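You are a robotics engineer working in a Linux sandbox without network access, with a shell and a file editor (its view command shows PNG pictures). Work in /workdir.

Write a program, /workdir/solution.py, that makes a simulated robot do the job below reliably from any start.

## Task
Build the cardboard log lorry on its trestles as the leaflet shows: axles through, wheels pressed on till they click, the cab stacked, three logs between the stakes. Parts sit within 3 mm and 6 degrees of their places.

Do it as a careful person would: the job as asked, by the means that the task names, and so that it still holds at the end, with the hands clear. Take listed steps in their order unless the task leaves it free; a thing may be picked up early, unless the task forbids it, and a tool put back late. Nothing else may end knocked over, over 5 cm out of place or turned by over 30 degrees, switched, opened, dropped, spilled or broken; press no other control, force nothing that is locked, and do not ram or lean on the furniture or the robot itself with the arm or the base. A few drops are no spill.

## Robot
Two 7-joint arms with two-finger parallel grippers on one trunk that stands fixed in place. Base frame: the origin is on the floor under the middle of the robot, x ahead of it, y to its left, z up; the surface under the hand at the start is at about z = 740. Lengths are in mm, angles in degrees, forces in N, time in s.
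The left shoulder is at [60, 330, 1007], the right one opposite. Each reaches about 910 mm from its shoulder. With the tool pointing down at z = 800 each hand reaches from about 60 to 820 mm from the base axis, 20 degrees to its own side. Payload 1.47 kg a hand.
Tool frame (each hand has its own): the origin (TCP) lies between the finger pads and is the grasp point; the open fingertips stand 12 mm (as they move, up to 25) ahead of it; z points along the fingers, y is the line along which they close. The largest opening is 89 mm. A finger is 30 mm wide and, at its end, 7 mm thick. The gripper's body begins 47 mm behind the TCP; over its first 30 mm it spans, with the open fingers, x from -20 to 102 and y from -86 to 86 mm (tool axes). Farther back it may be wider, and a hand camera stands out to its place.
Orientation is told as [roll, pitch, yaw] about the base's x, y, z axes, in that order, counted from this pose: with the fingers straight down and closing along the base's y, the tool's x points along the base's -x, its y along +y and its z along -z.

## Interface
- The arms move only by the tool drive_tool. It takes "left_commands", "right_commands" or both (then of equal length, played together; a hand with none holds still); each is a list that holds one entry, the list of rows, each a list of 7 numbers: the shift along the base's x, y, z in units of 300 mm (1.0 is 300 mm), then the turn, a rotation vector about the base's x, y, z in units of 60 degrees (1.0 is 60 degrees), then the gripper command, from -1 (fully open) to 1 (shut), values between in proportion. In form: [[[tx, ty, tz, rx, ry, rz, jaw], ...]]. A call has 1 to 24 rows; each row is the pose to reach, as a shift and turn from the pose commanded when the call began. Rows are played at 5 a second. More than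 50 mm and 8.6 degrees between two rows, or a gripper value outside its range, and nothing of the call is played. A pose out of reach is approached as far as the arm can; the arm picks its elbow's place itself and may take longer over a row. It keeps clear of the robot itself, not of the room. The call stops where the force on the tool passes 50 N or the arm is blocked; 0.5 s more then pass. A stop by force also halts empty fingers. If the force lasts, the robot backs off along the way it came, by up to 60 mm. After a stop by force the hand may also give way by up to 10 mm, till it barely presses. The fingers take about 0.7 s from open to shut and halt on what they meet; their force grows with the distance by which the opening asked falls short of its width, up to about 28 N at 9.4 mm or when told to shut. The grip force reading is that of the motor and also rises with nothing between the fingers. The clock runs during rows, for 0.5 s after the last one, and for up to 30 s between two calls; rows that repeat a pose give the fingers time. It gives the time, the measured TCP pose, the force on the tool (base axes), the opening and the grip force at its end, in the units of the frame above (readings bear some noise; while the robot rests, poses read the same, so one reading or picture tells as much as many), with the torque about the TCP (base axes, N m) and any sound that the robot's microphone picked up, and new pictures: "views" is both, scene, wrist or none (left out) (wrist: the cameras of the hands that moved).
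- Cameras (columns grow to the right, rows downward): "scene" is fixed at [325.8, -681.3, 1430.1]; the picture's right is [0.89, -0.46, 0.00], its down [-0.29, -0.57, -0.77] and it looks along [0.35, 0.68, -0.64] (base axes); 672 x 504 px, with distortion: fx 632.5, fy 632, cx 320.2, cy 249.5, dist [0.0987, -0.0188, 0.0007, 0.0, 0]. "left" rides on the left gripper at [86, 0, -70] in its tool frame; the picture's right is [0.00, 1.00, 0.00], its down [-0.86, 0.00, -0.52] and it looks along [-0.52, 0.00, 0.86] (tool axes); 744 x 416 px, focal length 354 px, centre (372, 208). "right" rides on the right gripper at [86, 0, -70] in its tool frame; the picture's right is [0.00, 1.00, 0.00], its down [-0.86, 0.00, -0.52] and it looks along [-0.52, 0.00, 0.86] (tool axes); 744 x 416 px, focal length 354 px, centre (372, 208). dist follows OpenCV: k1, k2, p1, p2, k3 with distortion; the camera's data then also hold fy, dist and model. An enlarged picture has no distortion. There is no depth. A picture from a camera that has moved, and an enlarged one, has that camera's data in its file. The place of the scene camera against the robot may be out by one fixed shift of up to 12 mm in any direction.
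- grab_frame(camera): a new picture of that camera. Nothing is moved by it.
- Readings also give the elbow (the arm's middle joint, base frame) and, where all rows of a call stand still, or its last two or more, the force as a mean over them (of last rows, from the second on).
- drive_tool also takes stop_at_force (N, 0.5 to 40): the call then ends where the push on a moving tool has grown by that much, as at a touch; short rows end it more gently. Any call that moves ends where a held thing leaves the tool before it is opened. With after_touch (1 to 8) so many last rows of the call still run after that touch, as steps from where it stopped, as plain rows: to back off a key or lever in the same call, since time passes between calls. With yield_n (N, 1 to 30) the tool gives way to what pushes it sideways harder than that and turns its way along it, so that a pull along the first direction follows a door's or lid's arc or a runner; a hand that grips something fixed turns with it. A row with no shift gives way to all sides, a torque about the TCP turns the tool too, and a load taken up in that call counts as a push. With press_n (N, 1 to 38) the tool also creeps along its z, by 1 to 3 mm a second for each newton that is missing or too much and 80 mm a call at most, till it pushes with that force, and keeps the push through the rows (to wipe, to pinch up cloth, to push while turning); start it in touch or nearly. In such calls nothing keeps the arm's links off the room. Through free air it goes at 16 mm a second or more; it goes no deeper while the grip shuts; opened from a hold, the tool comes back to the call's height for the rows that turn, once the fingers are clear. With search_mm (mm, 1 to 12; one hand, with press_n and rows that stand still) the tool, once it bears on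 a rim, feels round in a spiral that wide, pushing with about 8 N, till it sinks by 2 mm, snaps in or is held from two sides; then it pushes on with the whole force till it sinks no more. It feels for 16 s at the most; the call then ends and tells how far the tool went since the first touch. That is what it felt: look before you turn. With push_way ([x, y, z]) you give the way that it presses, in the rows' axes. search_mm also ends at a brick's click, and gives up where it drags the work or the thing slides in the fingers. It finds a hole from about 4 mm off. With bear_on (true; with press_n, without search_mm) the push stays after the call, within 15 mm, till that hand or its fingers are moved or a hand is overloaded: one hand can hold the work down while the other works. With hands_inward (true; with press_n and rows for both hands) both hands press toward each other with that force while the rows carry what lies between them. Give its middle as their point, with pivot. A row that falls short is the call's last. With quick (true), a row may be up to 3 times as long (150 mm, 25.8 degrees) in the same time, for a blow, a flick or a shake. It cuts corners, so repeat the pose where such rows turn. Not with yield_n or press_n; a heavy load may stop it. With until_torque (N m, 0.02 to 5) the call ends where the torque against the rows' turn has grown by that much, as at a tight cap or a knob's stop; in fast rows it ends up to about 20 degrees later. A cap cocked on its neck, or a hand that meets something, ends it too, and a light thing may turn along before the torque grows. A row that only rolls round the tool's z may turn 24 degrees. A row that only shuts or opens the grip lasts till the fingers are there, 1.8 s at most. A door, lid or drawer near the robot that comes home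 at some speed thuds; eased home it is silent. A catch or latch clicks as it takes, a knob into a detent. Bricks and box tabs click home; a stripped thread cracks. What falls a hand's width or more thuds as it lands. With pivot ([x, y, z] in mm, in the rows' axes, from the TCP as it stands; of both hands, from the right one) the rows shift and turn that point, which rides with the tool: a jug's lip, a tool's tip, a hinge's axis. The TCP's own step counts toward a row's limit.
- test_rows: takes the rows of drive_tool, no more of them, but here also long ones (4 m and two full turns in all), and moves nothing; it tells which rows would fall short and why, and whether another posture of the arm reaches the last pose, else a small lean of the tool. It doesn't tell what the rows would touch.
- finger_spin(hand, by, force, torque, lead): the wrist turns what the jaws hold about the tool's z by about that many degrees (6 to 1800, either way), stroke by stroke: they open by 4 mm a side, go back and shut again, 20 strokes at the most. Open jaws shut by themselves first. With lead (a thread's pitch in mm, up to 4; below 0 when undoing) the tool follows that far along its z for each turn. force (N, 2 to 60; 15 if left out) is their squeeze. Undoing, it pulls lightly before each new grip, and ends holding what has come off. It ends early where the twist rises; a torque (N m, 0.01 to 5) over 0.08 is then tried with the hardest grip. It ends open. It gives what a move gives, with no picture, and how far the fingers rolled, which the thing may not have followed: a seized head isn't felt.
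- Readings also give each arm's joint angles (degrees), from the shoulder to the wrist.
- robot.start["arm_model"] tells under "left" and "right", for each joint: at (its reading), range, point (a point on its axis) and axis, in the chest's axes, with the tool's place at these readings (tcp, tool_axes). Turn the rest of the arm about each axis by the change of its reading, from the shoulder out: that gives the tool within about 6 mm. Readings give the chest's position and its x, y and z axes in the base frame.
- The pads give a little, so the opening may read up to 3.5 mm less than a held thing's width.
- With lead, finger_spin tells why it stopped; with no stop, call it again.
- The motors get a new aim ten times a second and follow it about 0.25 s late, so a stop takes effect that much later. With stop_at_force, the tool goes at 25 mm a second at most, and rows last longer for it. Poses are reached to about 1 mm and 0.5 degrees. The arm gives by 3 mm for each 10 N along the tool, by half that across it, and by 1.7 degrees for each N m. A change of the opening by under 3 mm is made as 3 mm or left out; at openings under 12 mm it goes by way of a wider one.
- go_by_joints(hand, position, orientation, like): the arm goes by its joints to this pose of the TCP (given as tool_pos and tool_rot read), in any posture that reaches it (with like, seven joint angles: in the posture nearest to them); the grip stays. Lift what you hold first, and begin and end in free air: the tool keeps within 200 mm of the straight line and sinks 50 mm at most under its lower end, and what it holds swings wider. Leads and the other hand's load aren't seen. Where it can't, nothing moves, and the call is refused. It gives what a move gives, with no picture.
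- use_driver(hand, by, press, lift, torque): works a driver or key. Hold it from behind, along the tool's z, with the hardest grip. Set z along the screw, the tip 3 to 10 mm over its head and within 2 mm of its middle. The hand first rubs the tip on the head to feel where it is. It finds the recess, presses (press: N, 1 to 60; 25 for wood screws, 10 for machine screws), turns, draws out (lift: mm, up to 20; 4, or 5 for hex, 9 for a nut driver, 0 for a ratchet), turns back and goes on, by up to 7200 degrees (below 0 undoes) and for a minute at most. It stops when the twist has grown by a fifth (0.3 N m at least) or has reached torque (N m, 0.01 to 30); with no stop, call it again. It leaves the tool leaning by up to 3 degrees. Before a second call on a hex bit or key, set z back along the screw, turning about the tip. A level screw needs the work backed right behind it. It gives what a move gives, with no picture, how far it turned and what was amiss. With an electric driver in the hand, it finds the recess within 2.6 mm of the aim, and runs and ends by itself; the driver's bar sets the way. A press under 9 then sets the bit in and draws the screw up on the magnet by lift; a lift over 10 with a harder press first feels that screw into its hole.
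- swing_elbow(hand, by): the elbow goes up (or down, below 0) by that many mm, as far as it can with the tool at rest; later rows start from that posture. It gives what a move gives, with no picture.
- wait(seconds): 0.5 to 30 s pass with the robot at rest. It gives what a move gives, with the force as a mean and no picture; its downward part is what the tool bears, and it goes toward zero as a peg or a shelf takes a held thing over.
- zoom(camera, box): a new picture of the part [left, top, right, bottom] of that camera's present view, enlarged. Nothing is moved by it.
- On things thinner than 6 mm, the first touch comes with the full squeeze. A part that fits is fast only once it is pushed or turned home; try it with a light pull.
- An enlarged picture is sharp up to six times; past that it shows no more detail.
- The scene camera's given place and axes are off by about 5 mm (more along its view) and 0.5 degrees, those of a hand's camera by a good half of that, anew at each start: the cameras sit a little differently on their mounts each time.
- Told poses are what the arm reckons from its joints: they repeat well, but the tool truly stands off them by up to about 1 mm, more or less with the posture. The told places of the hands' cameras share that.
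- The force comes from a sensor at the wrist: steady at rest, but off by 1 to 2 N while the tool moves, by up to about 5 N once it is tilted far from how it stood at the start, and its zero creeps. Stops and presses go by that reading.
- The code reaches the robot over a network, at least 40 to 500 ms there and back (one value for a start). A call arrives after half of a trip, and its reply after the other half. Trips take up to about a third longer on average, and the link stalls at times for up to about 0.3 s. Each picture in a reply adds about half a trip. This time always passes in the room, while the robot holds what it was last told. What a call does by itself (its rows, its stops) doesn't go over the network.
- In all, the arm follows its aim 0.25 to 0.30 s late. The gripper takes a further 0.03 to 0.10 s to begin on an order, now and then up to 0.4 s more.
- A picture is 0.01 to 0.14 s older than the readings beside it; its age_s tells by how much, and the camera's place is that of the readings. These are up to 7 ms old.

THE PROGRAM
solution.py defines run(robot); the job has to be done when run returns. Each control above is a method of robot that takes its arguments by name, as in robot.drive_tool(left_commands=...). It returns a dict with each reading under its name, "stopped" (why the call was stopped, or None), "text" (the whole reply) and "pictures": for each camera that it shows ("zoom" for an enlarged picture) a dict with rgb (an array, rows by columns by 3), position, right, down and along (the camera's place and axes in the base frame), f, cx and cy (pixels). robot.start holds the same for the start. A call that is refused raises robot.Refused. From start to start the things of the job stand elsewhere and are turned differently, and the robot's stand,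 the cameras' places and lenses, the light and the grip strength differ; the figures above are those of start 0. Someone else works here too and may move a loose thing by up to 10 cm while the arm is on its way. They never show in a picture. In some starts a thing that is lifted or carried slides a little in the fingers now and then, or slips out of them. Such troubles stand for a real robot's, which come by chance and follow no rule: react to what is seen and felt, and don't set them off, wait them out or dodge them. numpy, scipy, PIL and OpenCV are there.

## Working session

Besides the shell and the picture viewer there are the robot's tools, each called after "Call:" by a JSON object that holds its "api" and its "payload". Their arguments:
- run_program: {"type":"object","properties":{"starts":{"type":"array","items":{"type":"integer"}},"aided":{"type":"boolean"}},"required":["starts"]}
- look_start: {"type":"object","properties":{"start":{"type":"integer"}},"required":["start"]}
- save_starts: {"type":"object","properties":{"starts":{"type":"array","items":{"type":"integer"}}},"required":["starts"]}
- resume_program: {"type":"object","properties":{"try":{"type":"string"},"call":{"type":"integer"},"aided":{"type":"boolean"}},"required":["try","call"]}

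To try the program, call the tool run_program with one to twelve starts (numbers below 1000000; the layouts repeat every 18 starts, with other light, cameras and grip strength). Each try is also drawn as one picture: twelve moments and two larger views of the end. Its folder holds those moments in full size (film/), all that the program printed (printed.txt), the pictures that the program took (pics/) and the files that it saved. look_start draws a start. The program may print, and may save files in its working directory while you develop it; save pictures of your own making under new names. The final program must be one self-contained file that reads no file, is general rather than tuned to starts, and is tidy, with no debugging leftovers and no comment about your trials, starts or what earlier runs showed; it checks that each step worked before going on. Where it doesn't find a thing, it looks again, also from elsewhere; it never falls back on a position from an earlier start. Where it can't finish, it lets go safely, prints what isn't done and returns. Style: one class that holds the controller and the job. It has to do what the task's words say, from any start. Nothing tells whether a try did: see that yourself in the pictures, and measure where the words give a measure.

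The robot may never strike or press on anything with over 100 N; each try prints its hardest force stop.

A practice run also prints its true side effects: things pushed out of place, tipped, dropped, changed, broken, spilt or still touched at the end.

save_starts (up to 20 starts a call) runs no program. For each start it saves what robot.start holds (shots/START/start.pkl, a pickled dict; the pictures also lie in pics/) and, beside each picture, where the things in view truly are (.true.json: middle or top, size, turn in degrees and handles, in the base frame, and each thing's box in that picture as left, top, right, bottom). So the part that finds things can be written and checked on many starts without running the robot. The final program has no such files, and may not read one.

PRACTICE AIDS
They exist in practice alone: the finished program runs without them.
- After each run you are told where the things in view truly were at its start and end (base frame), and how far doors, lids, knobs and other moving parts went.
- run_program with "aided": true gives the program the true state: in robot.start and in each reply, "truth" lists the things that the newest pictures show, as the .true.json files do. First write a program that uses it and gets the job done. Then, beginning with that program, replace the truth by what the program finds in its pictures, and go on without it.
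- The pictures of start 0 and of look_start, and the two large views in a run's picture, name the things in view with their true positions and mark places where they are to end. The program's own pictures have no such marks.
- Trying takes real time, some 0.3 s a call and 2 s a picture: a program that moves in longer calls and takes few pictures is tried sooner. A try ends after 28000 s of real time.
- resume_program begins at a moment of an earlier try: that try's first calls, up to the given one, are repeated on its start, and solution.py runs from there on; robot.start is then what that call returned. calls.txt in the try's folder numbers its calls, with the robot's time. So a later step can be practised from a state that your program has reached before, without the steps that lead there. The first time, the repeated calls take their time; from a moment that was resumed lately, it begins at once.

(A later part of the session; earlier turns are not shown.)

```bash
cd /workdir/dev && cat a_geom.py
```

```text
"""Build the cardboard log lorry on its trestles.

All places are in the frame of the cutting mat: origin in the middle of its top, x along its short
side (away from the robot), z up. Every hand picture is located on the mat's printed grid, and parts
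are located by fitting their outlines to the pictures. Poses are 4 x 4 matrices; mm, degrees, N.
"""
from types import SimpleNamespace

import cv2
import numpy as np
from scipy.ndimage import gaussian_filter1d
from scipy.optimize import least_squares
from scipy.spatial.transform import Rotation

X, Y, Z = np.eye(3)
DOWN = np.diag([-1.0, 1.0, -1.0, 1.0])
SIDE = {"left": 1, "right": -1}
OTHER = {"left": "right", "right": "left"}

SHOULDERS = {"left": np.array([60.0, 330.0, 1007.0]), "right": np.array([60.0, -330.0, 1007.0])}
WRIST = (247.0, 76.0)          # the wrist's centre: behind the TCP, and beside the tool's axis
GIVE = 0.3                     # the least by which an arm gives way, mm per N
WIDE_OPEN = 89.0
TOUCH, FIRM = 4.0, 8.0         # forces at which careful moves stop
# Where a part that meets a rim is tried next: distance from the first aim, and direction.
PECKS = [(0, 0)] + [(1.2, turn) for turn in (0, 180, 90, 270)] + [(2.1, turn) for turn in (45, 225, 135, 315, 0, 180, 90, 270)]

TABLE_TOP, MAT_THICKNESS, MAT_HALF, GRID = 740.0, 8.0, np.array([150.0, 350.0]), 20.0

# The chassis' origin lies at mat level under its middle, with x toward the lorry's rear.
DECK_TOP, DECK_HALF = 44.8, (100.0, 30.0)
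BORE_X, BORE_Z = (-62.0, 62.0), 23.2
DOWEL_X, DOWEL_Y, DOWEL_TOP = -52.0, 14.0, 95.8
SOCKETS, SOCKET_DEPTH = [(4.0, 23.8), (72.0, 23.8), (4.0, -23.8), (72.0, -23.8)], 12.0
LOG_X = 38.0
# Wheels and axles have their origin in the wheel's middle; an axle's shaft points along -y.
TYRE, WHEEL_HALF, HUB, WHEEL_Y = 21.5, 9.0, 11.0, 39.6
SHOULDER, AXLE_TIP = 70.2, 87.0
# Cab blocks have their origin on the underside between the holes: front, rear, half width, height.
BLOCKS = {"bonnet": (-46.0, 22.0, 28.0, 22.4), "window": (-20.0, 20.0, 26.0, 20.2), "roof": (-22.0, 22.0, 28.0, 9.0)}
# Stakes and logs have their origin in the middle and lie along y: radius, half length.
RODS = {"stake": (3.0, 25.0), "log": (10.0, 55.0)}
KIT = {"bonnet": 1, "roof": 1, "window": 1, "log": 3, "axle": 2, "wheel": 2, "stake": 4}
# By how much the fingers are told to close under a part's width.
SQUEEZE = {"bonnet": 5.0, "window": 5.0, "roof": 5.0, "log": 3.5, "stake": 10.0, "wheel": 15.0, "axle": 15.0}

# The kit's colours in a picture that is balanced on the mat.
TEAL, SHADE, BLUE, RED, WOOD, BROWN, WHITE, BLACK, YELLOW = range(9)
PALETTE = np.array([(60, 135, 140), (28, 60, 66), (54, 91, 110), (190, 65, 60), (180, 168, 116), (135, 112, 76),
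                    (216, 240, 226), (38, 43, 46), (130, 130, 40)], np.float32)
MAIN_COLOUR = {"chassis": WOOD, "bonnet": RED, "window": WOOD, "roof": WHITE, "log": BROWN, "stake": WOOD,
               "wheel": BLACK, "axle": BLACK}
# What an outline looks like: a change of colour, the rim of a dark hole, a thin light line.
EDGE, HOLE, LINE = range(3)


# ---------------------------------------------------------------------------------------------- poses

def pose(place=(0, 0, 0), turn=(0, 0, 0)):
    """The pose with that origin and rotation vector."""
    out = np.eye(4)
    out[:3, :3] = cv2.Rodrigues(np.radians(np.array(turn, float)))[0]
    out[:3, 3] = place
    return out


def inv(frame):
    return np.linalg.inv(frame)


def apply(frame, points):
    return np.asarray(points, float) @ frame[:3, :3].T + frame[:3, 3]


def turn_of(frame):
    return Rotation.from_matrix(frame[:3, :3]).as_rotvec(degrees=True)


def heading(vector):
    return np.degrees(np.arctan2(vector[1], vector[0]))


def norm(vectors):
    return np.linalg.norm(vectors, axis=-1)


def unit(vectors):
    return vectors / np.maximum(norm(vectors), 1e-9)[..., None]


def angle(a, b):
    return np.degrees(np.arccos(np.clip(unit(a) @ unit(b), -1, 1)))


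def swing(a, b):
    """The shortest rotation vector that takes direction a to direction b."""
    return unit(np.cross(a, b)) * angle(a, b)


def moved(frame, shift=(0, 0, 0), turn=(0, 0, 0)):
    """The frame, shifted and turned about its own origin; both are given in the outer axes."""
    out = pose(turn=turn) @ frame
    out[:3, 3] = frame[:3, 3] + shift
    return out


def tool_at(place, yaw=0.0, lean=(0, 0, 0)):
    """The tool pointing down at that place, yawed and then leant by a rotation vector."""
    return pose(place, lean) @ pose(turn=yaw * Z) @ DOWN


def yaw_and_lean(tool):
    lean = swing(-Z, tool[:3, 2])
    return heading((pose(turn=-lean) @ tool @ DOWN)[:3, 0]), lean


def fingertip(opening):
    """How far the fingertips stand ahead of the TCP; the linkage carries them forward as they shut."""
    return np.sqrt(55.0 ** 2 - ((opening - 18.0) / 2) ** 2) - 29.8


def lattice(*axes):
    return np.stack(np.meshgrid(*axes, indexing="ij"), axis=-1).reshape(-1, len(axes))


# ---------------------------------------------------------------------------------------------- solids
# A box is (pose, low corner, high corner).

def box(frame, low, high):
    return frame, np.minimum(low, high).astype(float), np.maximum(low, high).astype(float)


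def part_boxes(kind, frame):
    if kind == "chassis":
        return ([box(frame, (-DECK_HALF[0], -DECK_HALF[1], 32), (*DECK_HALF, DECK_TOP))]
                + [box(frame, (x - 9, -DECK_HALF[1], 14), (x + 9, DECK_HALF[1], 32)) for x in BORE_X]
                + [box(frame, (s * 18, -35, 0), (s * 33, 35, 38)) for s in (-1, 1)]
                + [box(frame, (DOWEL_X - 3, s * DOWEL_Y - 3, DECK_TOP), (DOWEL_X + 3, s * DOWEL_Y + 3, DOWEL_TOP))
                   for s in (-1, 1)])
    if kind in BLOCKS:
        front, rear, half, height = BLOCKS[kind]
        return [box(frame, (front, -half, 0), (rear, half, height))]
    if kind in RODS:
        radius, half = RODS[kind]
        return [box(frame, (-radius, -half, -radius), (radius, half, radius))]
    wheel = box(frame, (-TYRE, -WHEEL_HALF, -TYRE), (TYRE, WHEEL_HALF, TYRE))
    return [wheel, box(frame, (-4, -AXLE_TIP, -4), (4, 0, 4))] if kind == "axle" else [wheel]


def finger_boxes(tool, opening, margin=0.0):
    tip, gap = fingertip(opening), opening / 2
    return [box(tool, (-half - margin, s * (gap + inner), z0), (half + margin, s * (gap + outer + margin), z1 + margin))
            for s in (-1, 1)
            for inner, outer, z0, z1, half in ((0, 7.5, tip - 12, tip, 15), (0, 13, tip - 40, tip - 12, 15),
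                                               (2, 30, tip - 70, tip - 40, 17))]


def hand_boxes(tool, opening, margin=0.0):
    """The fingers, the gripper's body, its camera, the box on its far side, and the wrist."""
    return finger_boxes(tool, opening, margin) + [
        box(tool, (-22, -86, -77), (22, 86, -47)), box(tool, (22, -50, -95), (102, 50, -47)),
        box(tool, (-72, -30, -145), (0, 30, -95)), box(tool, (-46, -60, -300), (46, 60, -77))]


def skin(boxes):
    """Points all over the boxes, closer together on small ones."""
    clouds = []
    for frame, low, high in boxes:
        spacing = np.clip(np.sort(high - low)[1] / 3.5, 4, 25)
        points = lattice(*(np.linspace(a, b, int(np.ceil((b - a) / spacing)) + 1) for a, b in zip(low, high)))
        clouds.append(apply(frame, points[((points == low) | (points == high)).any(axis=1)]))
    return np.vstack(clouds)


def distances(points, boxes):
    """Each point's distance from the nearest box; below zero inside one."""
    out = np.full(points.shape[:-1], np.inf)
    for frame, low, high in boxes:
        beyond = abs((points - frame[:3, 3]) @ frame[:3, :3] - (low + high) / 2) - (high - low) / 2
        out = np.minimum(out, norm(np.maximum(beyond, 0)) + np.minimum(beyond.max(axis=-1), 0))
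    return out


def gaps(points, boxes):
    """For each box, its distance from the nearest point; far ones are only estimated."""
    middle, out = points.mean(axis=0), []
    radius = norm(points - middle).max()
    for solid in boxes:
        rough = distances(middle, [solid]) - radius
        out.append(rough if rough > 50 else distances(points, [solid]).min())
    return np.array(out)


def hidden(points, eye, boxes):
    """Which points have one of the boxes between them and the eye."""
    if not boxes:
        return np.zeros(len(points), bool)
    frames, low, high = (np.array(column) for column in zip(*boxes))
    start = (eye - frames[:, None, :3, 3]) @ frames[:, :3, :3]
    way = (points - eye) @ frames[:, :3, :3]
    way[abs(way) < 1e-9] = 1e-9
    a, b = (low[:, None] - start) / way, (high[:, None] - start) / way
    enter, leave = np.minimum(a, b).max(axis=2), np.maximum(a, b).min(axis=2)
    return ((enter < leave) & (leave > 0) & (enter < 0.99)).any(axis=0)


def middle_of(kind):
    _, low, high = part_boxes(kind, np.eye(4))[0]
    return (low + high) / 2


# The mat, the table, and the room behind the mat in which the leaflet leans.
SURROUNDINGS = [box(np.eye(4), (*-MAT_HALF, -50), (*MAT_HALF, 0)),
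                box(np.eye(4), (-900, -900, -90), (900, 900, -MAT_THICKNESS)),
                box(pose((MAT_HALF[0] + 55, 0, 0), 20 * Y), (0, -500, 0), (300, 500, 320))]


# ---------------------------------------------------------------------------------------------- outlines
# An outline is an array of rows: point (3), tangent (3), outward direction (3), look, colour inside.

def trace(points, tangents, outward, look, colour):
    return np.column_stack([*np.broadcast_arrays(points, tangents, outward), np.tile([look, colour], (len(points), 1))])


def line(start, end, outward, colour, count):
    start, end = np.array(start, float), np.array(end, float)
    return trace(np.linspace(start, end, count), unit(end - start), outward, EDGE, colour)


def ring(centre, axis, radius, colour, count, look=EDGE):
    steps = np.linspace(0, 2 * np.pi, count, endpoint=False)[:, None]
    across = np.cross(axis, X)
    radial, tangents = np.cos(steps) * X + np.sin(steps) * across, np.cos(steps) * across - np.sin(steps) * X
    return trace(centre + radius * radial, tangents, -radial if look == HOLE else radial, look, colour)


def flanks(start, end, radius, eye, colour, count):
    """The two sides of a cylinder as the eye sees them."""
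    axis = unit(end - start)
    to_eye = eye - start - axis * ((eye - start) @ axis)
    share = min(radius / max(norm(to_eye), 1e-9), 0.99)
    sides = [share * unit(to_eye) + s * np.sqrt(1 - share ** 2) * np.cross(axis, unit(to_eye)) for s in (-1, 1)]
    return np.vstack([line(start + radius * side, end + radius * side, side, colour, count) for side in sides])


def rod_end(centre, axis, radius, eye, colour, count, chamfer=(0.0, 0.0)):
    """The outer contour of a cylinder's end; the axis points out of it."""
    to_eye = unit(eye - centre)
    if -axis @ to_eye * np.hypot(*chamfer) > chamfer[1]:
        rows = ring(centre - chamfer[1] * axis, axis, radius, colour, count)
    else:
        rows = ring(centre, axis, radius - chamfer[0], colour, count)
    away = rows[:, 6:9] @ unit(to_eye - axis * (axis @ to_eye)) * np.sign(axis @ to_eye)
    rows[:, 6:9] += axis
    return rows[away < (-0.6 if chamfer[0] else -0.2)]


def rim(x0, x1, half, z, colour, spacing):
    """A level rectangle without its rounded corners."""
    nx, ny = int((x1 - x0) / spacing), int(2 * half / spacing)
    return np.vstack([line((x0 + 4, s * half, z), (x1 - 4, s * half, z), s * Y, colour, nx) for s in (-1, 1)]
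                     + [line((x, 4 - half, z), (x, half - 4, z), s * X, colour, ny) for x, s in ((x0, -1), (x1, 1))])


def grid_outline():
    reach = MAT_HALF - 12
    rows = []
    for across, along in ((0, 1), (1, 0)):
        steps = np.arange(-MAT_HALF[along], MAT_HALF[along], 4.0) + 2
        for at in np.arange(GRID - MAT_HALF[across], reach[across], GRID):
            points = at * np.eye(3)[across] + steps[abs(steps) < reach[along], None] * np.eye(3)[along]
            clear = abs(points[:, along] % GRID - GRID / 2) > 1
            rows.append(trace(points[clear], np.eye(3)[along], np.eye(3)[across], LINE, TEAL))
    return np.vstack(rows)


GRID_OUTLINE = grid_outline()


def chassis_outline(eye):
    rows = [rim(-DECK_HALF[0], DECK_HALF[0], DECK_HALF[1], DECK_TOP, WOOD, 3.0)]
    rows += [ring(np.array([x, y, DECK_TOP]), Z, 3.1, WOOD, 16, HOLE) for x, y in SOCKETS]
    feet = [np.array([DOWEL_X, s * DOWEL_Y, DECK_TOP]) for s in (-1, 1)]
    return np.vstack(rows + [flanks(foot + 20 * Z, foot + 47 * Z, 3.0, eye, WOOD, 10) for foot in feet])


def block_outline(kind, eye):
    front, rear, half, height = BLOCKS[kind]
    rows = []
    for z, out in ((height, Z), (0.0, -Z)):
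        edges = rim(front, rear, half, z, MAIN_COLOUR[kind], 2.5)
        if (eye[2] - z) * out[2] > 0:
            rows += [edges] + [ring(np.array([0, s * DOWEL_Y, z]), Z, 3.3, MAIN_COLOUR[kind], 20, HOLE) for s in (-1, 1)]
        elif kind != "roof":
            edges = edges[(unit(eye - edges[:, :3]) * edges[:, 6:9]).sum(axis=1) > 0.2][::2]
            edges[:, 6:9], edges[:, 10] = out, BLUE if kind == "window" else RED
            rows.append(edges)
    return np.vstack(rows + [np.zeros((0, 11))])


def wheel_outline(kind, eye):
    rows = [flanks(-7 * Y, 7 * Y, TYRE, eye, BLACK, 6)]
    rows += [rod_end(s * WHEEL_HALF * Y, s * Y, TYRE - 0.2, eye, BLACK, 36) for s in (-1, 1)]
    face = np.sign(eye[1]) * (WHEEL_HALF + 0.35) * Y
    if unit(eye - face)[1] * np.sign(eye[1]) > 0.3:
        rows.append(ring(face, Y, HUB, YELLOW, 36))
        if kind == "wheel":
            rows.append(ring(face, Y, 2.65, YELLOW, 12, HOLE))
    if kind == "axle":
        shaft = np.vstack([flanks(-(WHEEL_HALF + 8) * Y, (2 - SHOULDER) * Y, 4.0, eye, WOOD, 24),
                           flanks(-(SHOULDER + 3) * Y, (2.5 - AXLE_TIP) * Y, 2.5, eye, WOOD, 10),
                           rod_end(-AXLE_TIP * Y, -Y, 2.5, eye, WOOD, 24, (1.1, 1.7))])
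        rows.append(shaft[~hidden(shaft[:, :3], eye, part_boxes("wheel", np.eye(4)))])
    return np.vstack(rows)


def outline(kind, eye):
    """The edges of a part that an eye (given in the part's frame) can see."""
    if kind == "mat":
        return GRID_OUTLINE
    if kind == "chassis":
        return chassis_outline(eye)
    if kind in BLOCKS:
        return block_outline(kind, eye)
    if kind not in RODS:
        return wheel_outline(kind, eye)
    (radius, half), colour = RODS[kind], MAIN_COLOUR[kind]
    chamfer = (1.1, 1.7) if kind == "stake" else (0.0, 0.0)
    return np.vstack([flanks((3 - half) * Y, (half - 3) * Y, radius, eye, colour, 22)]
                     + [rod_end(s * half * Y, s * Y, radius, eye, colour, 24, chamfer) for s in (-1, 1)])


# ---------------------------------------------------------------------------------------------- pictures
# A view holds a picture (rgb, colours), its camera's pose, focal length (f) and centre, the distance up to
# which it is used (range), and the boxes of the hands (blockers).

def project(view, points):
< truncated lines 338-339 >
....pose[:3, 3]) @ view.pose[:3, :3]
    return local[..., :2] / np.maximum(local[..., 2:], 1.0) * view.f + view.centre, local[..., 2]


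def sample(image, pixels, method=cv2.INTER_LINEAR):
    pixels = pixels.astype(np.float32)
    return cv2.remap(image, pixels[..., 0], pixels[..., 1], method, borderMode=cv2.BORDER_REPLICATE)


def in_picture(view, points, margin=3):
    pixels, depth = project(view, points)
    size = np.array(view.rgb.shape[1::-1])
    inside = (pixels > margin).all(axis=-1) & (pixels < size - 1 - margin).all(axis=-1)
    return inside & (depth > 20) & (norm(points - view.pose[:3, 3]) < view.range)


def is_mat(rgb):
    r, g, b = np.moveaxis(rgb, -1, 0)
    return (g > 1.2 * r) & (b > 1.2 * r) & (b < 1.3 * g) & (g > 35)


def colours_of(rgb):
    """The palette entry that is nearest to each pixel."""
    def features(values):
        r, g, b = np.moveaxis(np.log(values + 15), -1, 0)
        return np.stack([(g - r) / 0.05, (b - g) / 0.05, np.maximum(r, g) / 0.3], axis=-1)

    mat = is_mat(rgb)
    gain = PALETTE[TEAL] / np.median(rgb[mat], axis=0) if mat.sum() > 2000 else 1.0
    pixels = features(cv2.GaussianBlur(rgb, (0, 0), 0.6) * gain)
    return np.argmin([norm(pixels - entry) for entry in features(PALETTE)], axis=0).astype(np.uint8)


def visible_outline(view, kind, part, others=()):
    """The outline's points in sight: places, pixels, outward normals in the picture, depths, rows."""
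    eye = view.pose[:3, 3]
    rows = outline(kind, apply(inv(part), eye))
    points = apply(part, rows[:, :3])
    keep = in_picture(view, points)
    keep[keep] = ~hidden(points[keep], eye, view.blockers + list(others))
    rows, points = rows[keep], points[keep]
    pixels, depth = project(view, points)
    tangents, outward = (project(view, points + 0.1 * rows[:, k:k + 3] @ part[:3, :3].T)[0] - pixels for k in (3, 6))
    normals = unit(tangents)[:, ::-1] * [1, -1]
    normals *= np.where((normals * outward).sum(axis=1) < 0, -1, 1)[:, None]
    return points, pixels, normals, depth, rows


def edge_offsets(view, pixels, normals, reach, looks):
    """For each outline pixel, how far along its normal the matching edge lies (NaN without one)."""
    span = np.ceil(reach.max()) + 5
    steps = np.arange(-span, span + 0.1, 0.5)
    across = pixels[:, None] + normals[:, None] * steps[:, None]
    along = normals[:, None, ::-1] * [1, -1]
    profile = sum(sample(view.rgb, across + k * along) for k in (-1.5, 0, 1.5)) / 3
    mat = is_mat(profile)
    if looks[0] == LINE:
        light = np.log(profile.sum(axis=2) + 10)
        strength = -gaussian_filter1d(light, 2.6, axis=1, order=2, mode="nearest", truncate=6) * 2500
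        fitting = np.roll(mat, 8, axis=1) & np.roll(mat, -8, axis=1)
    else:
        slope = -2 * gaussian_filter1d(profile, 2, axis=1, order=1, mode="nearest")
        strength = norm(slope)
        fitting = (looks[:, None] == EDGE) | (slope.sum(axis=2) > 0.3 * strength)
        fitting &= ~(np.roll(mat, 4, axis=1) & np.roll(mat, -4, axis=1)
                     & (np.roll(profile[..., 2] / (profile[..., 1] + 1), 4, axis=1) < 1.2))
    peak = (strength >= np.roll(strength, 1, axis=1)) & (strength > np.roll(strength, -1, axis=1))
    peak &= fitting & (strength > 3) & (abs(steps) <= reach[:, None])
    best = (peak * np.sqrt(abs(strength)) * np.exp(-(steps / reach[:, None]) ** 2)).argmax(axis=1).clip(1, len(steps) - 2)
    index = np.arange(len(best))
    a, b, c = (strength[index, best + k] for k in (-1, 0, 1))
    return np.where(peak[index, best], steps[best] + 0.25 * (a - c) / np.minimum(a - 2 * b + c, -1e-6), np.nan)


def fit(views, kind, guess, spread, axes=None, others=(), squash=None, reaches=(2.5, 1.5, 0.8, 0.5, 0.5)):
    """Fit a part's outline to the views; `others` are boxes that may hide it.

    The pose may leave the guess by about `spread`: three shifts along `axes` and three turns about them.
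    A gripped part may be narrower along the y of those axes, by about the share `squash`.
    Returns the pose, the share of the outline in sight that lies on edges, and the number of such points.
    """
    axes = pose(guess[:3, 3]) if axes is None else axes
    to_axes = np.eye(7)
    to_axes[:6, :6] = np.kron(np.eye(2), axes[:3, :3].T)
    to_axes[:3, 3:6] = axes[:3, :3].T @ np.radians(np.cross(np.eye(3), axes[:3, 3] - guess[:3, 3])).T
    stiffness = to_axes.T @ np.diag(1 / np.square([*spread, 1e-6 if squash is None else 0.05])) @ to_axes
    jaw = axes[:3, 1]
    change, part, matched, total = np.zeros(7), guess, 0, 1
    for reach in reaches:
        shape = part
        if squash is not None:
            middle = apply(part, middle_of(kind))
            narrow = np.eye(4)
            narrow[:3] -= (squash + change[6]) * np.outer(jaw, [*jaw, -jaw @ middle])
            shape = narrow @ part
        slopes, errors, blurs = [], [], []
        total = 0
        for view in views:
            points, pixels, normals, depth, rows = visible_outline(view, kind, shape, others)
            if len(points) == 0:
                continue
            total += len(points)
            scale = view.f / depth
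            offsets = edge_offsets(view, pixels, normals, np.maximum(reach * scale, 1.8), rows[:, 9])
            pull = np.column_stack([normals, -(normals * (pixels - view.centre)).sum(axis=1) / view.f]) @ view.pose[:3, :3].T
            squeeze = np.zeros(len(points)) if squash is None else (pull @ jaw) * ((middle - points) @ jaw)
            found = np.isfinite(offsets)
            slopes.append(np.column_stack([pull, np.radians(np.cross(points - part[:3, 3], pull)), squeeze])[found])
            errors.append((offsets / scale)[found])
            blurs.append(np.hypot(0.2 * reach, 0.35 / scale)[found])
        if total == 0:
            return guess, 0.0, 0
        slopes, errors, blurs = np.vstack(slopes), np.concatenate(errors), np.concatenate(blurs)
        step = np.zeros(7)
        for softness in (4, 2, 1, 1, 1, 1):
            misses = (errors - slopes @ step) / blurs
            weights = 0.25 / blurs ** 2 / (1 + (misses / softness) ** 2) ** 1.5
            step = np.linalg.solve((slopes.T * weights) @ slopes + stiffness,
                                   slopes.T @ (weights * errors) - stiffness @ change)
        change += step
        part = moved(part, step[:3], step[3:6])
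        matched = int((abs(misses) < 2).sum())
    return part, matched / total, matched


def likeness(views, kind, part, shifts, slack, others=()):
    """For each shift of the part, the share of its outline with its colour inside and another outside.

    Also returns the number of outline points in sight.
    """
    hits, total = np.zeros(len(shifts)), 0
    for view in views:
        points, _, normals, depth, rows = visible_outline(view, kind, part, others)
        if len(points) > 2:
            pixels = project(view, points[::2] + shifts[:, None])[0]
            probe = (normals * (slack * view.f / depth)[:, None])[::2]
            inside, wanted = sample(view.colours, pixels - probe, cv2.INTER_NEAREST), rows[::2, 10]
            own = (inside == wanted) | (np.isin(inside, (WOOD, BROWN)) & np.isin(wanted, (WOOD, BROWN)))
            contrast = abs(sample(view.rgb, pixels - probe) - sample(view.rgb, pixels + probe)).sum(axis=2)
            hits += (own * np.minimum(contrast / 60, 1)).sum(axis=1)
            total += len(probe)
    return hits / max(total, 20), 2 * total


def resting_poses(kind):
    """The ways in which a part can rest on level ground, the likelier first, each with its distinct yaws."""
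    half, full = np.arange(0, 180, 6), np.arange(0, 360, 6)
    if kind == "chassis":
        return [(np.eye(4), full)]
    if kind == "axle":
        return [(pose(TYRE * Z), full), (pose(23 * Z, 13.7 * X), full), (pose(WHEEL_HALF * Z, -90 * X), [0])]
    if kind == "wheel":
        return [(pose(TYRE * Z), half), (pose(WHEEL_HALF * Z, 90 * X), [0])]
    if kind in RODS:
        radius, length = RODS[kind]
        rests = [(pose(1.15 * radius * Z), np.arange(0, 180, 4)), (pose(length * Z, 90 * X), [0])]
        return rests if kind == "log" else rests[::-1]
    _, low, high = part_boxes(kind, np.eye(4))[0]
    if kind == "roof":
        return [(pose(8 * Z), half), (np.eye(4), half)]
    turns = [0 * X, 90 * X, 90 * Y, -90 * Y]
    return [(pose(abs(apply(pose(turn=turn), high - low)[2]) / 2 * Z, turn) @ pose(-middle_of(kind)),
             full if kind == "bonnet" or turn.any() else half) for turn in turns]


def likely_places(views, kind, height, step):
    """Places on and round the mat where most views show the part's colours at that height."""
    xs, ys = (np.arange(-half, half, step) for half in MAT_HALF + (-20 if kind == "chassis" else 70))
    places = lattice(xs, ys, [height])
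    own = {WOOD: [WOOD, BROWN], BLACK: [BLACK, YELLOW]}.get(MAIN_COLOUR[kind], [MAIN_COLOUR[kind]])
    votes = sights = blue = teal = 0
    for view in views:
        seen = in_picture(view, places)
        seen[seen] = ~hidden(places[seen], view.pose[:3, 3], view.blockers)
        shown = np.full(len(places), -1)
        shown[seen] = view.colours[tuple(project(view, places[seen])[0].round().astype(int).T[::-1])]
        votes = votes + np.isin(shown, own + [BLUE, RED] * (kind == "window"))
        sights, blue, teal = sights + seen, blue + (shown == BLUE), teal + (shown == TEAL)

    def around(values, width):
        return cv2.blur(values.reshape(len(xs), len(ys)).astype(np.float32), (int(width / step) | 1,) * 2).ravel()

    _, low, high = part_boxes(kind, np.eye(4))[0]
    likely = around((votes >= 0.6 * sights) & (sights >= 2), 0.6 * (high - low)[:2].min()) > 0.75
    if kind == "window":
        likely &= around(around(blue > 0, 10) > 0.8, 70) > 1e-4
    elif MAIN_COLOUR[kind] in (WOOD, BROWN):
        likely &= around(teal > 0, 120) > 0.02
    return places[likely]


def candidates(views, kind, rest, yaws, others):
    """The poses, best first, in which a part resting that way may stand in the views."""
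    slack = 1.5 if kind == "stake" else 3.0
    middle = apply(rest, middle_of(kind))
    places = likely_places(views, kind, middle[2], 1.2 * slack)
    places = places[distances(places, others) > 0]
    tiles = np.unique(places[:, :2] // 36, axis=0, return_inverse=True)[1].ravel()
    found = []
    for tile in range(tiles.max(initial=-1) + 1):
        group = places[tiles == tile]
        centre = group.mean(axis=0)
        near = [view for view in views if in_picture(view, centre)]
        best = (0.0, None)
        for yaw in yaws:
            part = pose(centre, yaw * Z) @ pose(-middle) @ rest
            scores = likeness(near, kind, part, group - centre, slack)[0]
            if scores.max() > best[0]:
                best = (scores.max(), moved(part, group[scores.argmax()] - centre))
        if best[0] > 0.25:
            found.append(best)
    return [part for _, part in sorted(found, key=lambda entry: -entry[0])]


def find(views, kind, count, others, rests):
    """Up to that many parts of a kind, outside the boxes of the other things."""
    found = []
    for rest, yaws in rests:
        fits = []
        for guess in candidates(views, kind, rest, yaws, others)[:2 * count + 2]:
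            part = fit(views, kind, guess, (8, 8, 6, 8, 8, 8), others=others, reaches=(6, 4, 3, 2, 1.2, 0.8))[0]
            score, points = likeness(views, kind, part, np.zeros((1, 3)), 1.5, others)
            fits.append((score[0] * (points > 60), part))
        for score, part in sorted(fits, key=lambda entry: -entry[0]):
            taken = list(others) + [solid for known in found for solid in part_boxes(kind, known)]
            if score > 0.55 and distances(apply(part, [middle_of(kind)]), taken)[0] > 1:
                found.append(part)
            if len(found) == count:
                return found
    return found


def plan_view(view, image, half, cell):
    """An image laid onto the mat's plane (rows along x), with the cells in sight."""
    xs, ys = (np.arange(-h, h + cell / 2, cell) for h in half)
    points = lattice(xs, ys, [0.0]).reshape(len(xs), len(ys), 3)
    return sample(image, project(view, points)[0]), in_picture(view, points)


def grid_shift(view):
    """By how much (less than half a square) the grid seems shifted from where the view expects it."""
    light = np.log(view.rgb.sum(axis=2) + 10)
    mat = cv2.erode(is_mat(view.rgb).astype(np.uint8), np.ones((7, 7), np.uint8))
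    ridges, seen = plan_view(view, (light - cv2.GaussianBlur(light, (0, 0), 2)) * mat, MAT_HALF, 0.5)
    period = int(GRID / 0.5)
    shift = np.zeros(3)
    for axis in (0, 1):
        folded = (ridges * seen).sum(axis=1 - axis)[:-1].reshape(-1, period).sum(axis=0)
        shift[axis] = (gaussian_filter1d(folded, 2.5, mode="wrap").argmax() * 0.5 + GRID / 2) % GRID - GRID / 2
    return shift


def mat_place(views, reach, yaws):
    """The mat's pose within that reach of the origin, from where the views show its colour and where not."""
    cell = 2.0
    evidence = 0
    for view in views:
        mat, seen = plan_view(view, is_mat(view.rgb).astype(np.float32), MAT_HALF + reach + 30, cell)
        bright = plan_view(view, view.rgb[..., 0], MAT_HALF + reach + 30, cell)[0] > 70
        evidence = evidence + seen * np.where(mat > 0.5, 1.0, -0.6 * bright)
    middle = (np.array(evidence.shape) - 1) / 2
    size = tuple(int(v) + 1 for v in 2 * MAT_HALF[::-1] / cell)
    best = (-np.inf, np.eye(4))
    for yaw in yaws:
        turned = cv2.warpAffine(evidence, cv2.getRotationMatrix2D(tuple(middle[::-1]), -yaw, 1), evidence.shape[::-1])
        score = cv2.boxFilter(turned, -1, size, normalize=False, borderType=cv2.BORDER_CONSTANT)
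        place = (np.array(np.unravel_index(score.argmax(), score.shape)) - middle) * cell
        if score.max() > best[0]:
            best = (score.max(), pose(turn=yaw * Z) @ pose((*place, 0)))
    return best[1], best[0] * cell ** 2 / (4 * MAT_HALF.prod())


def locate(view, doubt):
    """Correct the view's pose on the grid. With much doubt (mm), work outward from the nearest lines."""
    points = GRID_OUTLINE[in_picture(view, GRID_OUTLINE[:, :3]), :3]
    if len(points) < 200:
        return False
    guess = view.pose
    for stage, share in enumerate((0.12, 0.3, 0.6, 1.0) if doubt > 2 else (1.0,)):
        view.range = np.quantile(norm(points - guess[:3, 3]), share) + 1
        if stage == 0 and doubt > 2:
            view.pose = pose(-grid_shift(view)) @ view.pose
        near = pose(points[norm(points - guess[:3, 3]) < view.range].mean(axis=0))
        found, _, count = fit([view], "mat", np.eye(4), doubt * np.array([1, 1, 0.8, 0.1, 0.1, 0.25]), near,
                              reaches=(4, 2.5, 1.2, 0.6, 0.6))
        view.pose = inv(found) @ view.pose
    view.range = np.inf
    if doubt > 6:
        view.pose = pose(-GRID * np.round(mat_place([view], 24, [0])[0][:3, 3] / GRID)) @ view.pose
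    if count < 150:
        view.pose = guess
    return count >= 150
```

```bash
cd /workdir/dev && cat b_kit.py && cat x2.py && cat mk.py ed.py lg.sh pl.sh && cat dbg.py
```

```text
# ---------------------------------------------------------------------------------------------- the kit

def leaflet_steps():
    """The parts' seats in the leaflet's order, in the chassis' frame.

    A part comes in from the side `way`, meets the lorry `mouth` mm before its seat, and is let go
    the first of `shorts` before its seat that leaves the fingers room.
    """
    def seat(name, kind, place, way, mouth, shorts, turn=(0, 0, 0)):
        return SimpleNamespace(name=name, kind=kind, pose=pose(place, turn), way=way, mouth=mouth, shorts=shorts, part=None)

    ends = list(zip(("front", "rear"), BORE_X))
    seats = [seat(end + " axle", "axle", (x, WHEEL_Y, BORE_Z), Y, AXLE_TIP + DECK_HALF[1] - WHEEL_Y, (10, 14, 20))
             for end, x in ends]
    seats += [seat(end + " wheel", "wheel", (x, -WHEEL_Y, BORE_Z), -Y, AXLE_TIP - SHOULDER, (6, 8)) for end, x in ends]
    level = DECK_TOP
    for kind, (_, _, _, height) in BLOCKS.items():
        seats.append(seat(kind, kind, (DOWEL_X, 0, level), Z, DOWEL_TOP - level, (0.5, 2, 4)))
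        level += height
    seats += [seat(f"stake {k + 1}", "stake", (x, y, DECK_TOP - SOCKET_DEPTH + RODS["stake"][1]), Z, SOCKET_DEPTH,
                   (1.5, 3), 90 * X) for k, (x, y) in enumerate(SOCKETS)]
    stake_tops = DECK_TOP - SOCKET_DEPTH + 2 * RODS["stake"][1]
    for k, (y, rise) in enumerate(((-10.3, 10.0), (10.3, 10.0), (0.0, 27.1))):
        seats.append(seat(f"log {k + 1}", "log", (LOG_X, y, DECK_TOP + rise), Z, stake_tops + 10 - DECK_TOP - rise,
                          (0.5, 2, 4, 6, 9, 13), 90 * Z))
    return seats


def holder_boxes(kind, frame):
    """The chocks, cradles and stands that keep a part as it is laid out."""
    ground = pose(frame[:3, 3] * [1, 1, 0], heading(level(kind, frame)[:3, 0]) * Z)
    if kind == "stake":
        return [box(ground, (-13, -13, 0), (13, 13, 12.5))]
    if kind == "log":
        return [box(ground, (-16, s * 30, 0), (16, s * 44, 14)) for s in (-1, 1)]
    if kind == "roof":
        return [box(ground, (-20, -26, 0), (20, 26, 8))]
    if kind in BLOCKS:
        return []
    chocks = [box(ground, (-23, -13, 0), (23, 13, 6))]
    return chocks + [box(ground, (-11, -59, 0), (11, -48, 27))] * (kind == "axle")


def level(kind, frame):
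    """A round part's pose, rolled about its axis till its x is level."""
    if kind in BLOCKS:
        return frame
    axis = frame[:3, 1]
    side = unit(np.cross(axis, Z if abs(axis[2]) < 0.95 else Y))
    out = frame.copy()
    out[:3, :3] = np.column_stack([side, axis, np.cross(side, axis)])
    return out


def symmetries(kind):
    """The turns that leave a part looking the same."""
    flips = [np.eye(4)] + [pose(turn=180 * Z)] * (kind not in ("bonnet", "axle"))
    return [flip @ pose(turn=roll * Y) for flip in flips for roll in ([0] if kind in BLOCKS else range(0, 360, 10))]


def grasps(kind):
    """The ways to hold a part: the tool's pose in the part's frame, the width held, and a cost."""
    def hold(point, yaw, lean, width, across=0.0, cost=0.0):
        """The fingers' end edge passes through the point, `across` from its middle toward the camera."""
        return tool_at(point, yaw, -lean * X) @ pose((-across, 0, -fingertip(width))), width, cost

    if kind in BLOCKS:
        front, rear, half, height = BLOCKS[kind]
        point = ((front + rear) / 2, 0, max(height - 11, 2.5))
        return [hold(point, yaw, 0, rear - front if yaw % 180 else 2 * half, across, abs(across) / 4)
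                for yaw in (0, 90, 180, 270) for across in (0, -8, 8)]
    if kind == "log":
        return [hold(-4 * Z, 90, 0, 20)]
    if kind == "stake":
        return [hold(11 * Y, 90, 90, 6)] + [hold((0, 17, -1.8), yaw, lean, 6, across, 8)
                                            for yaw, across in ((90, -15), (270, 15)) for lean in (30, 45)]
    return [hold((0, -9, 7.5), 90, 45, 2 * TYRE, 15), hold((0, -7.5, 8), 90, 60, 2 * TYRE, 15, 6)]


def pusher(hub, way):
    """The shut tool with its fingers' edge on a hub (a pose), pushing from the side `way` (+y or -y of it)."""
    return hub @ tool_at(way * WHEEL_HALF, 90 * way[1], -35 * way[1] * X) @ pose((-15, 0, -fingertip(0)))


def offset(kind, part, goal):
    """How far (mm, degrees) a part is from the goal."""
    if kind in BLOCKS:
        turn = min(norm(turn_of(inv(goal) @ part @ same)) for same in symmetries(kind))
    else:
        turn = min(angle(part[:3, :3] @ same[:3, 1], goal[:3, 1]) for same in symmetries(kind))
    return norm(part[:3, 3] - goal[:3, 3]), turn
def _press(self, step=3.0):
    axis, hand, helper = Y, "right", "left"
    edge = 15 * X + fingertip(0) * Z
    inward, across = {hand: axis, helper: -axis}, np.eye(3) - np.outer(axis, axis)
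    rest, start = ({each: read(each) for each in SIDE} for read in (self.force, self.aimed))
    hubs = {each: apply(self.tool(each), edge) for each in SIDE}
    clicks = self.clicks
    for _ in range(30):
        F = {each: self.force(each) - rest[each] for each in SIDE}
        push = {each: -F[each] @ inward[each] for each in SIDE}
        steps = {each: across @ (0.7 * (hubs[each] - apply(self.tool(each), edge)) + GIVE * F[each]) for each in SIDE}
        for each in SIDE:
            other = OTHER[each]
            steps[each] += inward[each] * ((step if min(push.values()) > 1.5 else 1.5 * (push[each] < 1.5)) + 0.5 * (push[other] - push[each]))
        going = self.drive({each: [moved(self.aimed(each), share * steps[each]) for share in (0.5, 1)] for each in SIDE})
        if self.clicks > clicks or max(push.values()) > 38 or not going: break
    self.drive({each: [moved(start[each], share * (self.aimed(each) - start[each])[:3, 3]) for share in np.linspace(1, 0, 7)]
                + [moved(start[each], -k * inward[each]) for k in (3, 8, 14)] for each in SIDE})
def _build(self):
    for h in SIDE: self.aim[h] = self.told(h)
    self.clicks = 0
    self.drive({h: [moved(self.aimed(h), 1.5 * SIDE[h] * Y)] for h in SIDE})
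    _press(self)
    self.drive({h: [moved(self.aimed(h), s) for s in (20 * Z + 8 * SIDE[h] * Y, 40 * Z + 10 * SIDE[h] * Y - 40 * X, 40 * Z + 10 * SIDE[h] * Y - 80 * X, 40 * Z + 10 * SIDE[h] * Y - 124 * X, 20 * Z + 5 * SIDE[h] * Y - 124 * X, -124 * X, -124 * X - 6 * SIDE[h] * Y, -124 * X - 11 * SIDE[h] * Y)] for h in SIDE})
    _press(self)
LorryBuilder.build = _build
import sys, base64, pickle, glob
# usage: mk.py [final] [stop=name] [state=path] [extra=file]
o = dict(a.split('=', 1) if '=' in a else (a, 1) for a in sys.argv[1:])
src = ''.join(open('/workdir/dev/' + f).read() for f in ('a_geom.py', 'b_kit.py', 'c_ctrl.py', 'd_job.py'))
if 'final' not in o:
    state = b''
    if 'state' in o:
        state = open(o['state'], 'rb').read()
        print('resume at call', pickle.loads(state)[0])
    src += '\n_STOP = %r\n_STATE = %r\n' % (o.get('stop', '').replace('_', ' '), base64.b64encode(state)) + open('/workdir/dev/dbg.py').read()
    if 'extra' in o: src += open(o['extra']).read()
open('/workdir/solution.py', 'w').write(src)
compile(src, 'solution.py', 'exec')
print(len(src.split('\n')), 'lines')
import re
def sub(f, a, b, n=1):
    s = open(f).read(); assert s.count(a) >= 1, (f, a); open(f, 'w').write(s.replace(a, b) if n == 0 else s.replace(a, b, n))
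def method(f, name, new):
    s = open(f).read()
    m = re.search(r'    def %s\(.*?(?=\n    def |\n    @|\n    # ---|\n\ndef |\Z)' % name, s, re.S); assert m, name
    open(f, 'w').write(s[:m.start()] + new.strip('\n') + '\n' + s[m.end():])
def function(f, name, new):
    s = open(f).read()
    m = re.search(r'(?m)^def %s\(.*?(?=\n\n\n|\Z)' % name, s, re.S); assert m, name
    open(f, 'w').write(s[:m.start()] + new.strip('\n') + ('\n' if m.end() == len(s) else '') + s[m.end():])
#!/bin/bash
# lg.sh RUN FROM TO [all]: the log between two patterns, compact
f=/workdir/runs/$(ls /workdir/runs | grep "^$1" | tail -1)/log.txt
sed -n "/$2/,/${3:-END}/p" $f | sed 's/ j7 [-0-9]* el [0-9]*//; s/^\[ *\([0-9]*\) *[0-9.]*\]/\1/; s/ cpu [0-9.]*//; s/\[ */[/g; s/  */ /g; s/ \]/]/g' | grep -v "^[0-9]* = brace\|^[0-9]* = measure list\|^[0-9]* vantage" | { if [ -z "$4" ]; then awk '!/ >[LR]/ || /stopped|heard/ {print; next} {split($0,a,"err \\["); split(a[2],e,"[] ]"); split($0,b,"F \\["); split(b[2],f,"[] ]"); if (e[1]^2+e[2]^2+e[3]^2>3.2 || f[1]^2+f[2]^2+f[3]^2>9) print}'; else cat; fi; } | cut -c1-${W:-170}
#!/bin/bash
# compact two-hand press log
f=/workdir/runs/$(ls /workdir/runs | grep "^$1" | tail -1)/log.txt
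grep -a ">[LR]2 .* w 0.0\|stopped" $f | sed 's/^\[ *\([0-9]*\) *[0-9.]*\]/\1/; s/\[ */[/g; s/  */ /g; s/ \]/]/g; s/ y-*[0-9]* l[0-9]* err \[[^]]*\]//; s/ w 0.0 g [0-9.]* j7 [-0-9]* el [0-9]*//; s/(the read.*measured one//' | cut -c1-150 | paste - - | awk -v n=${2:-1} 'NR%n==0 || /heard|stopped/'


# ---- development hooks
import time as _time, pickle as _pickle, base64 as _b64, traceback as _tb, functools as _ft
np.set_printoptions(precision=2, suppress=True, linewidth=250)
_S = SimpleNamespace(n=0, quiet=0, calls=0, t=0, depth=0, b=None, cpu=_time.process_time(), draw=True)
_LOG = open('log.txt', 'w', buffering=1)
def log(*a):
    print(f'[{_S.calls:4d} {_S.t:6.1f}]' + '  ' * _S.depth, *a, file=_LOG)
def _draw(views, kind, part, guess, name):
    ims = []
    for v in views:
        im = v.rgb.astype(np.uint8).copy()
        for T, col in ((guess, (255, 0, 255)), (part, (0, 255, 0))):
            for u in visible_outline(v, kind, T)[1]:
                cv2.circle(im, (int(round(u[0])), int(round(u[1]))), 1 if col[0] == 0 and kind != 'mat' else 0, col, -1)
        ims.append(cv2.resize(im, (744, 416)))
    cv2.imwrite(name, np.hstack(ims)[..., ::-1], [cv2.IMWRITE_JPEG_QUALITY, 80])
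_fit = fit
def fit(views, kind, guess, spread, axes=None, *a, **k):
    out = _fit(views, kind, guess, spread, axes, *a, **k)
    if _S.quiet: return out
    if kind == 'mat':
        return out
    _S.n += 1
    d = np.eye(3) if axes is None else axes[:3, :3].T
    log(f'fit#{_S.n} {kind} at', out[0][:3, 3], 'd', d @ (out[0] - guess)[:3, 3], 'r', d @ turn_of(out[0] @ inv(guess)), 'q %.2f n %d' % out[1:])
    if _S.draw: _draw(views, kind, out[0], guess, f'f{_S.n:03d}_{kind}.jpg')
    return out
_find = find
def find(views, kind, *a, **k):
    _S.quiet += 1
    t = _time.process_time()
    out = _find(views, kind, *a, **k)
    _S.quiet -= 1
    log('find', kind, '%.1fs' % (_time.process_time() - t), [(f[:3, 3].round(1).tolist(), round(float(heading(f[:3, 0])), 1), round(float(angle(f[:3, 2], Z)), 1)) for f in out])
    return out
_locate = locate
def locate(view, doubt):
    before = view.pose
    ok = _locate(view, doubt)
    d = view.pose @ inv(before)
    if not ok or norm((view.pose - before)[:3, 3]) > 1.5: log('locate', view.hand, ok, (view.pose - before)[:3, 3], turn_of(d))
    return ok
class _Proxy:
    def __init__(self, robot):
        self._r = robot
    def __getattr__(self, name):
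        f = getattr(self._r, name)
        if name in ('start', 'Refused'): return f
        def call(*a, **k):
            _S.calls += 1
            r = f(*a, **k)
            _S.t = r.get('t', _S.t)
            return r
        return call
_drive = LorryBuilder.drive
def _dr(self, paths, **o):
    ok = _drive(self, paths, **o)
    r = self.reply
    extra = [l for l in r['text'].split('\n') if not l.startswith(('t:', 'left', 'right', 'chest', 'truth'))]
    for h, p in paths.items():
        T = self.tool(h); y, l = yaw_and_lean(T)
        log(f'>{h[0].upper()}{len(p)}', T[:3, 3], 'y%.0f l%.0f' % (y, norm(l)), 'err', (T - p[-1])[:3, 3], 'F', self.force(h), 'w %.1f g %.1f' % (self.opening(h), r[h + '_grasp_force']),
            'j7 %.0f el %.0f' % (r[h + '_joint angles'][6], r[h + '_elbow'][2]), o.get('stop_at_force', ''), r['stopped'] or '', ' '.join(extra)[:200])
    return ok
LorryBuilder.drive = _dr
def _short(a):
    if isinstance(a, np.ndarray): return str(a[:3, 3].round(1) if a.shape == (4, 4) else a.round(2))
    if isinstance(a, SimpleNamespace):
        if hasattr(a, 'name'): return a.name
        if hasattr(a, 'kind'): return a.kind + _short(a.pose)
        if hasattr(a, 'cost'): return 'plan(%.1f)' % a.cost if not np.isfinite(a.cost) else 'plan(%s %.1f w%.0f room %.1f pick y%.0f l%.0f put y%.0f l%.0f)' % (a.hand, a.cost, a.width, a.room, yaw_and_lean(a.pick)[0], norm(yaw_and_lean(a.pick)[1]), yaw_and_lean(a.put)[0], norm(yaw_and_lean(a.put)[1]))
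        return 'ns'
    if isinstance(a, tuple): return '(' + ', '.join(map(_short, a)) + ')'
    if isinstance(a, list): return 'list%d' % len(a)
    if isinstance(a, float): return '%.2f' % a
    return str(a)
def _trace(name):
    f = getattr(LorryBuilder, name, None)
    if f is None: return
    @_ft.wraps(f)
    def g(self, *a, **k):
        log(name, *map(_short, a))
        _S.depth += 1
        t = _time.process_time()
        try:
            out = f(self, *a, **k)
        finally:
            _S.depth -= 1
        if out is not None or _time.process_time() - t > 3: log('=', name, _short(out), 'cpu %.1f' % (_time.process_time() - t))
        return out
    setattr(LorryBuilder, name, g)
for _n in ('survey search park pick let_go lose lay_down set_aside insert slide_in brace push_axle press_wheel check '
           'vantage measure forget inspect take_back settle wiggle').split():
    _trace(_n)
_offset = offset
def offset(kind, part, goal):
    out = _offset(kind, part, goal)
    log('offset', kind, goal[:3, :3].T @ (part - goal)[:3, 3], '%.2f mm %.1f deg' % out)
    return out
_install = LorryBuilder.install
def _inst(self, seat):
    state = {k: v for k, v in self.__dict__.items() if k not in ('robot', 'reply')}
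    _pickle.dump((_S.calls, state), open('state_%s.pkl' % seat.name.replace(' ', '_'), 'wb'))
    log('==== INSTALL', seat.name)
    if seat.name == _STOP: raise RuntimeError('stop')
    return _install(self, seat)
LorryBuilder.install = _inst
def snap(b, name, pt=None, mm=300):
    p = b.robot.grab_frame(camera='scene')['pictures']['scene']
    v = b.view_of(p, inv(b.world['left']) @ b.told_camera(p))
    u, z = project(v, np.array([25, 0, 50.]) if pt is None else np.array(pt, float)); h = np.array([1, .75]) * max(56, mm / 2 * v.f / z)
    u = np.clip(u, h, [672, 504] - h)
    r = b.robot.zoom(camera='scene', box=[float(a) for a in (*(u - h), *(u + h))])
    cv2.imwrite(name + '.jpg', r['pictures']['zoom']['rgb'][..., ::-1])
def run(robot):
    b = _S.b = LorryBuilder(_Proxy(robot))
    if _STATE:
        _S.calls, state = _pickle.loads(_b64.b64decode(_STATE))
        b.__dict__.update(state)
        b.reply = b.robot.wait(seconds=0.5)
    try:
        b.build()
    except Exception:
        log(_tb.format_exc())
        print(_tb.format_exc()[-600:])
    log('END cpu %.0f' % (_time.process_time() - _S.cpu))
    for s in b.seats:
        if s.part: log(s.name, s.part.pose[:3, 3])
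    log('chassis', b.chassis.pose[:3, 3], turn_of(b.chassis.pose), 'world', b.world['left'][:3, 3], b.world['right'][:3, 3])
```

```bash
cd /workdir/runs && grep -ah "find wheel\|find axle" */log.txt | sed 's/^\[[^]]*\] *//' | sort | uniq | cut -c1-150; ls /workdir/runs; cat /workdir/runs/012*/printed.txt | head -20; ls /workdir/runs/012* | grep -v "^f[0-9]"
```

```text
find axle 5.2s [([20.1, 241.2, 21.5], -0.0, 0.5), ([95.1, 241.2, 21.6], 0.0, 0.4)]
find axle 5.6s [([20.0, 241.1, 21.8], -0.0, 0.2), ([95.0, 241.0, 21.8], 0.1, 0.2)]
find axle 6.2s [([95.0, 241.2, 21.6], np.float64(0.0), np.float64(0.0)), ([20.0, 241.2, 21.6], np.float64(-0.0), np.float64(0.0))]
find wheel 1.7s [([94.9, -158.8, 21.9], 179.3, 0.9), ([20.0, -158.8, 22.0], -0.5, 1.0)]
find wheel 1.8s [([20.0, -158.8, 22.0], -0.1, 0.7), ([94.9, -158.8, 22.0], -0.7, 0.7)]
find wheel 1.9s [([20.0, -158.7, 21.6], np.float64(-0.2), np.float64(0.3)), ([94.9, -158.8, 21.7], np.float64(-0.4), np.float64(0.2))]
002_start0
003_start4
004_start4
005_start4
006_start5
007_start0
007_start5
008_start13
008_start15
008_start16
008_start2
008_start6
008_start8
009_start5
010_start5
011_start5
012_start5
013_start18
013_start20
014_start18
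015_start18
The lorry is built.
calls.txt
film
film.png
log.txt
pics
printed.txt
solution.py
state_bonnet.pkl
state_front_wheel.pkl
state_log_1.pkl
state_log_2.pkl
state_log_3.pkl
state_rear_wheel.pkl
state_roof.pkl
state_stake_1.pkl
state_stake_2.pkl
state_stake_3.pkl
state_stake_4.pkl
state_window.pkl
```

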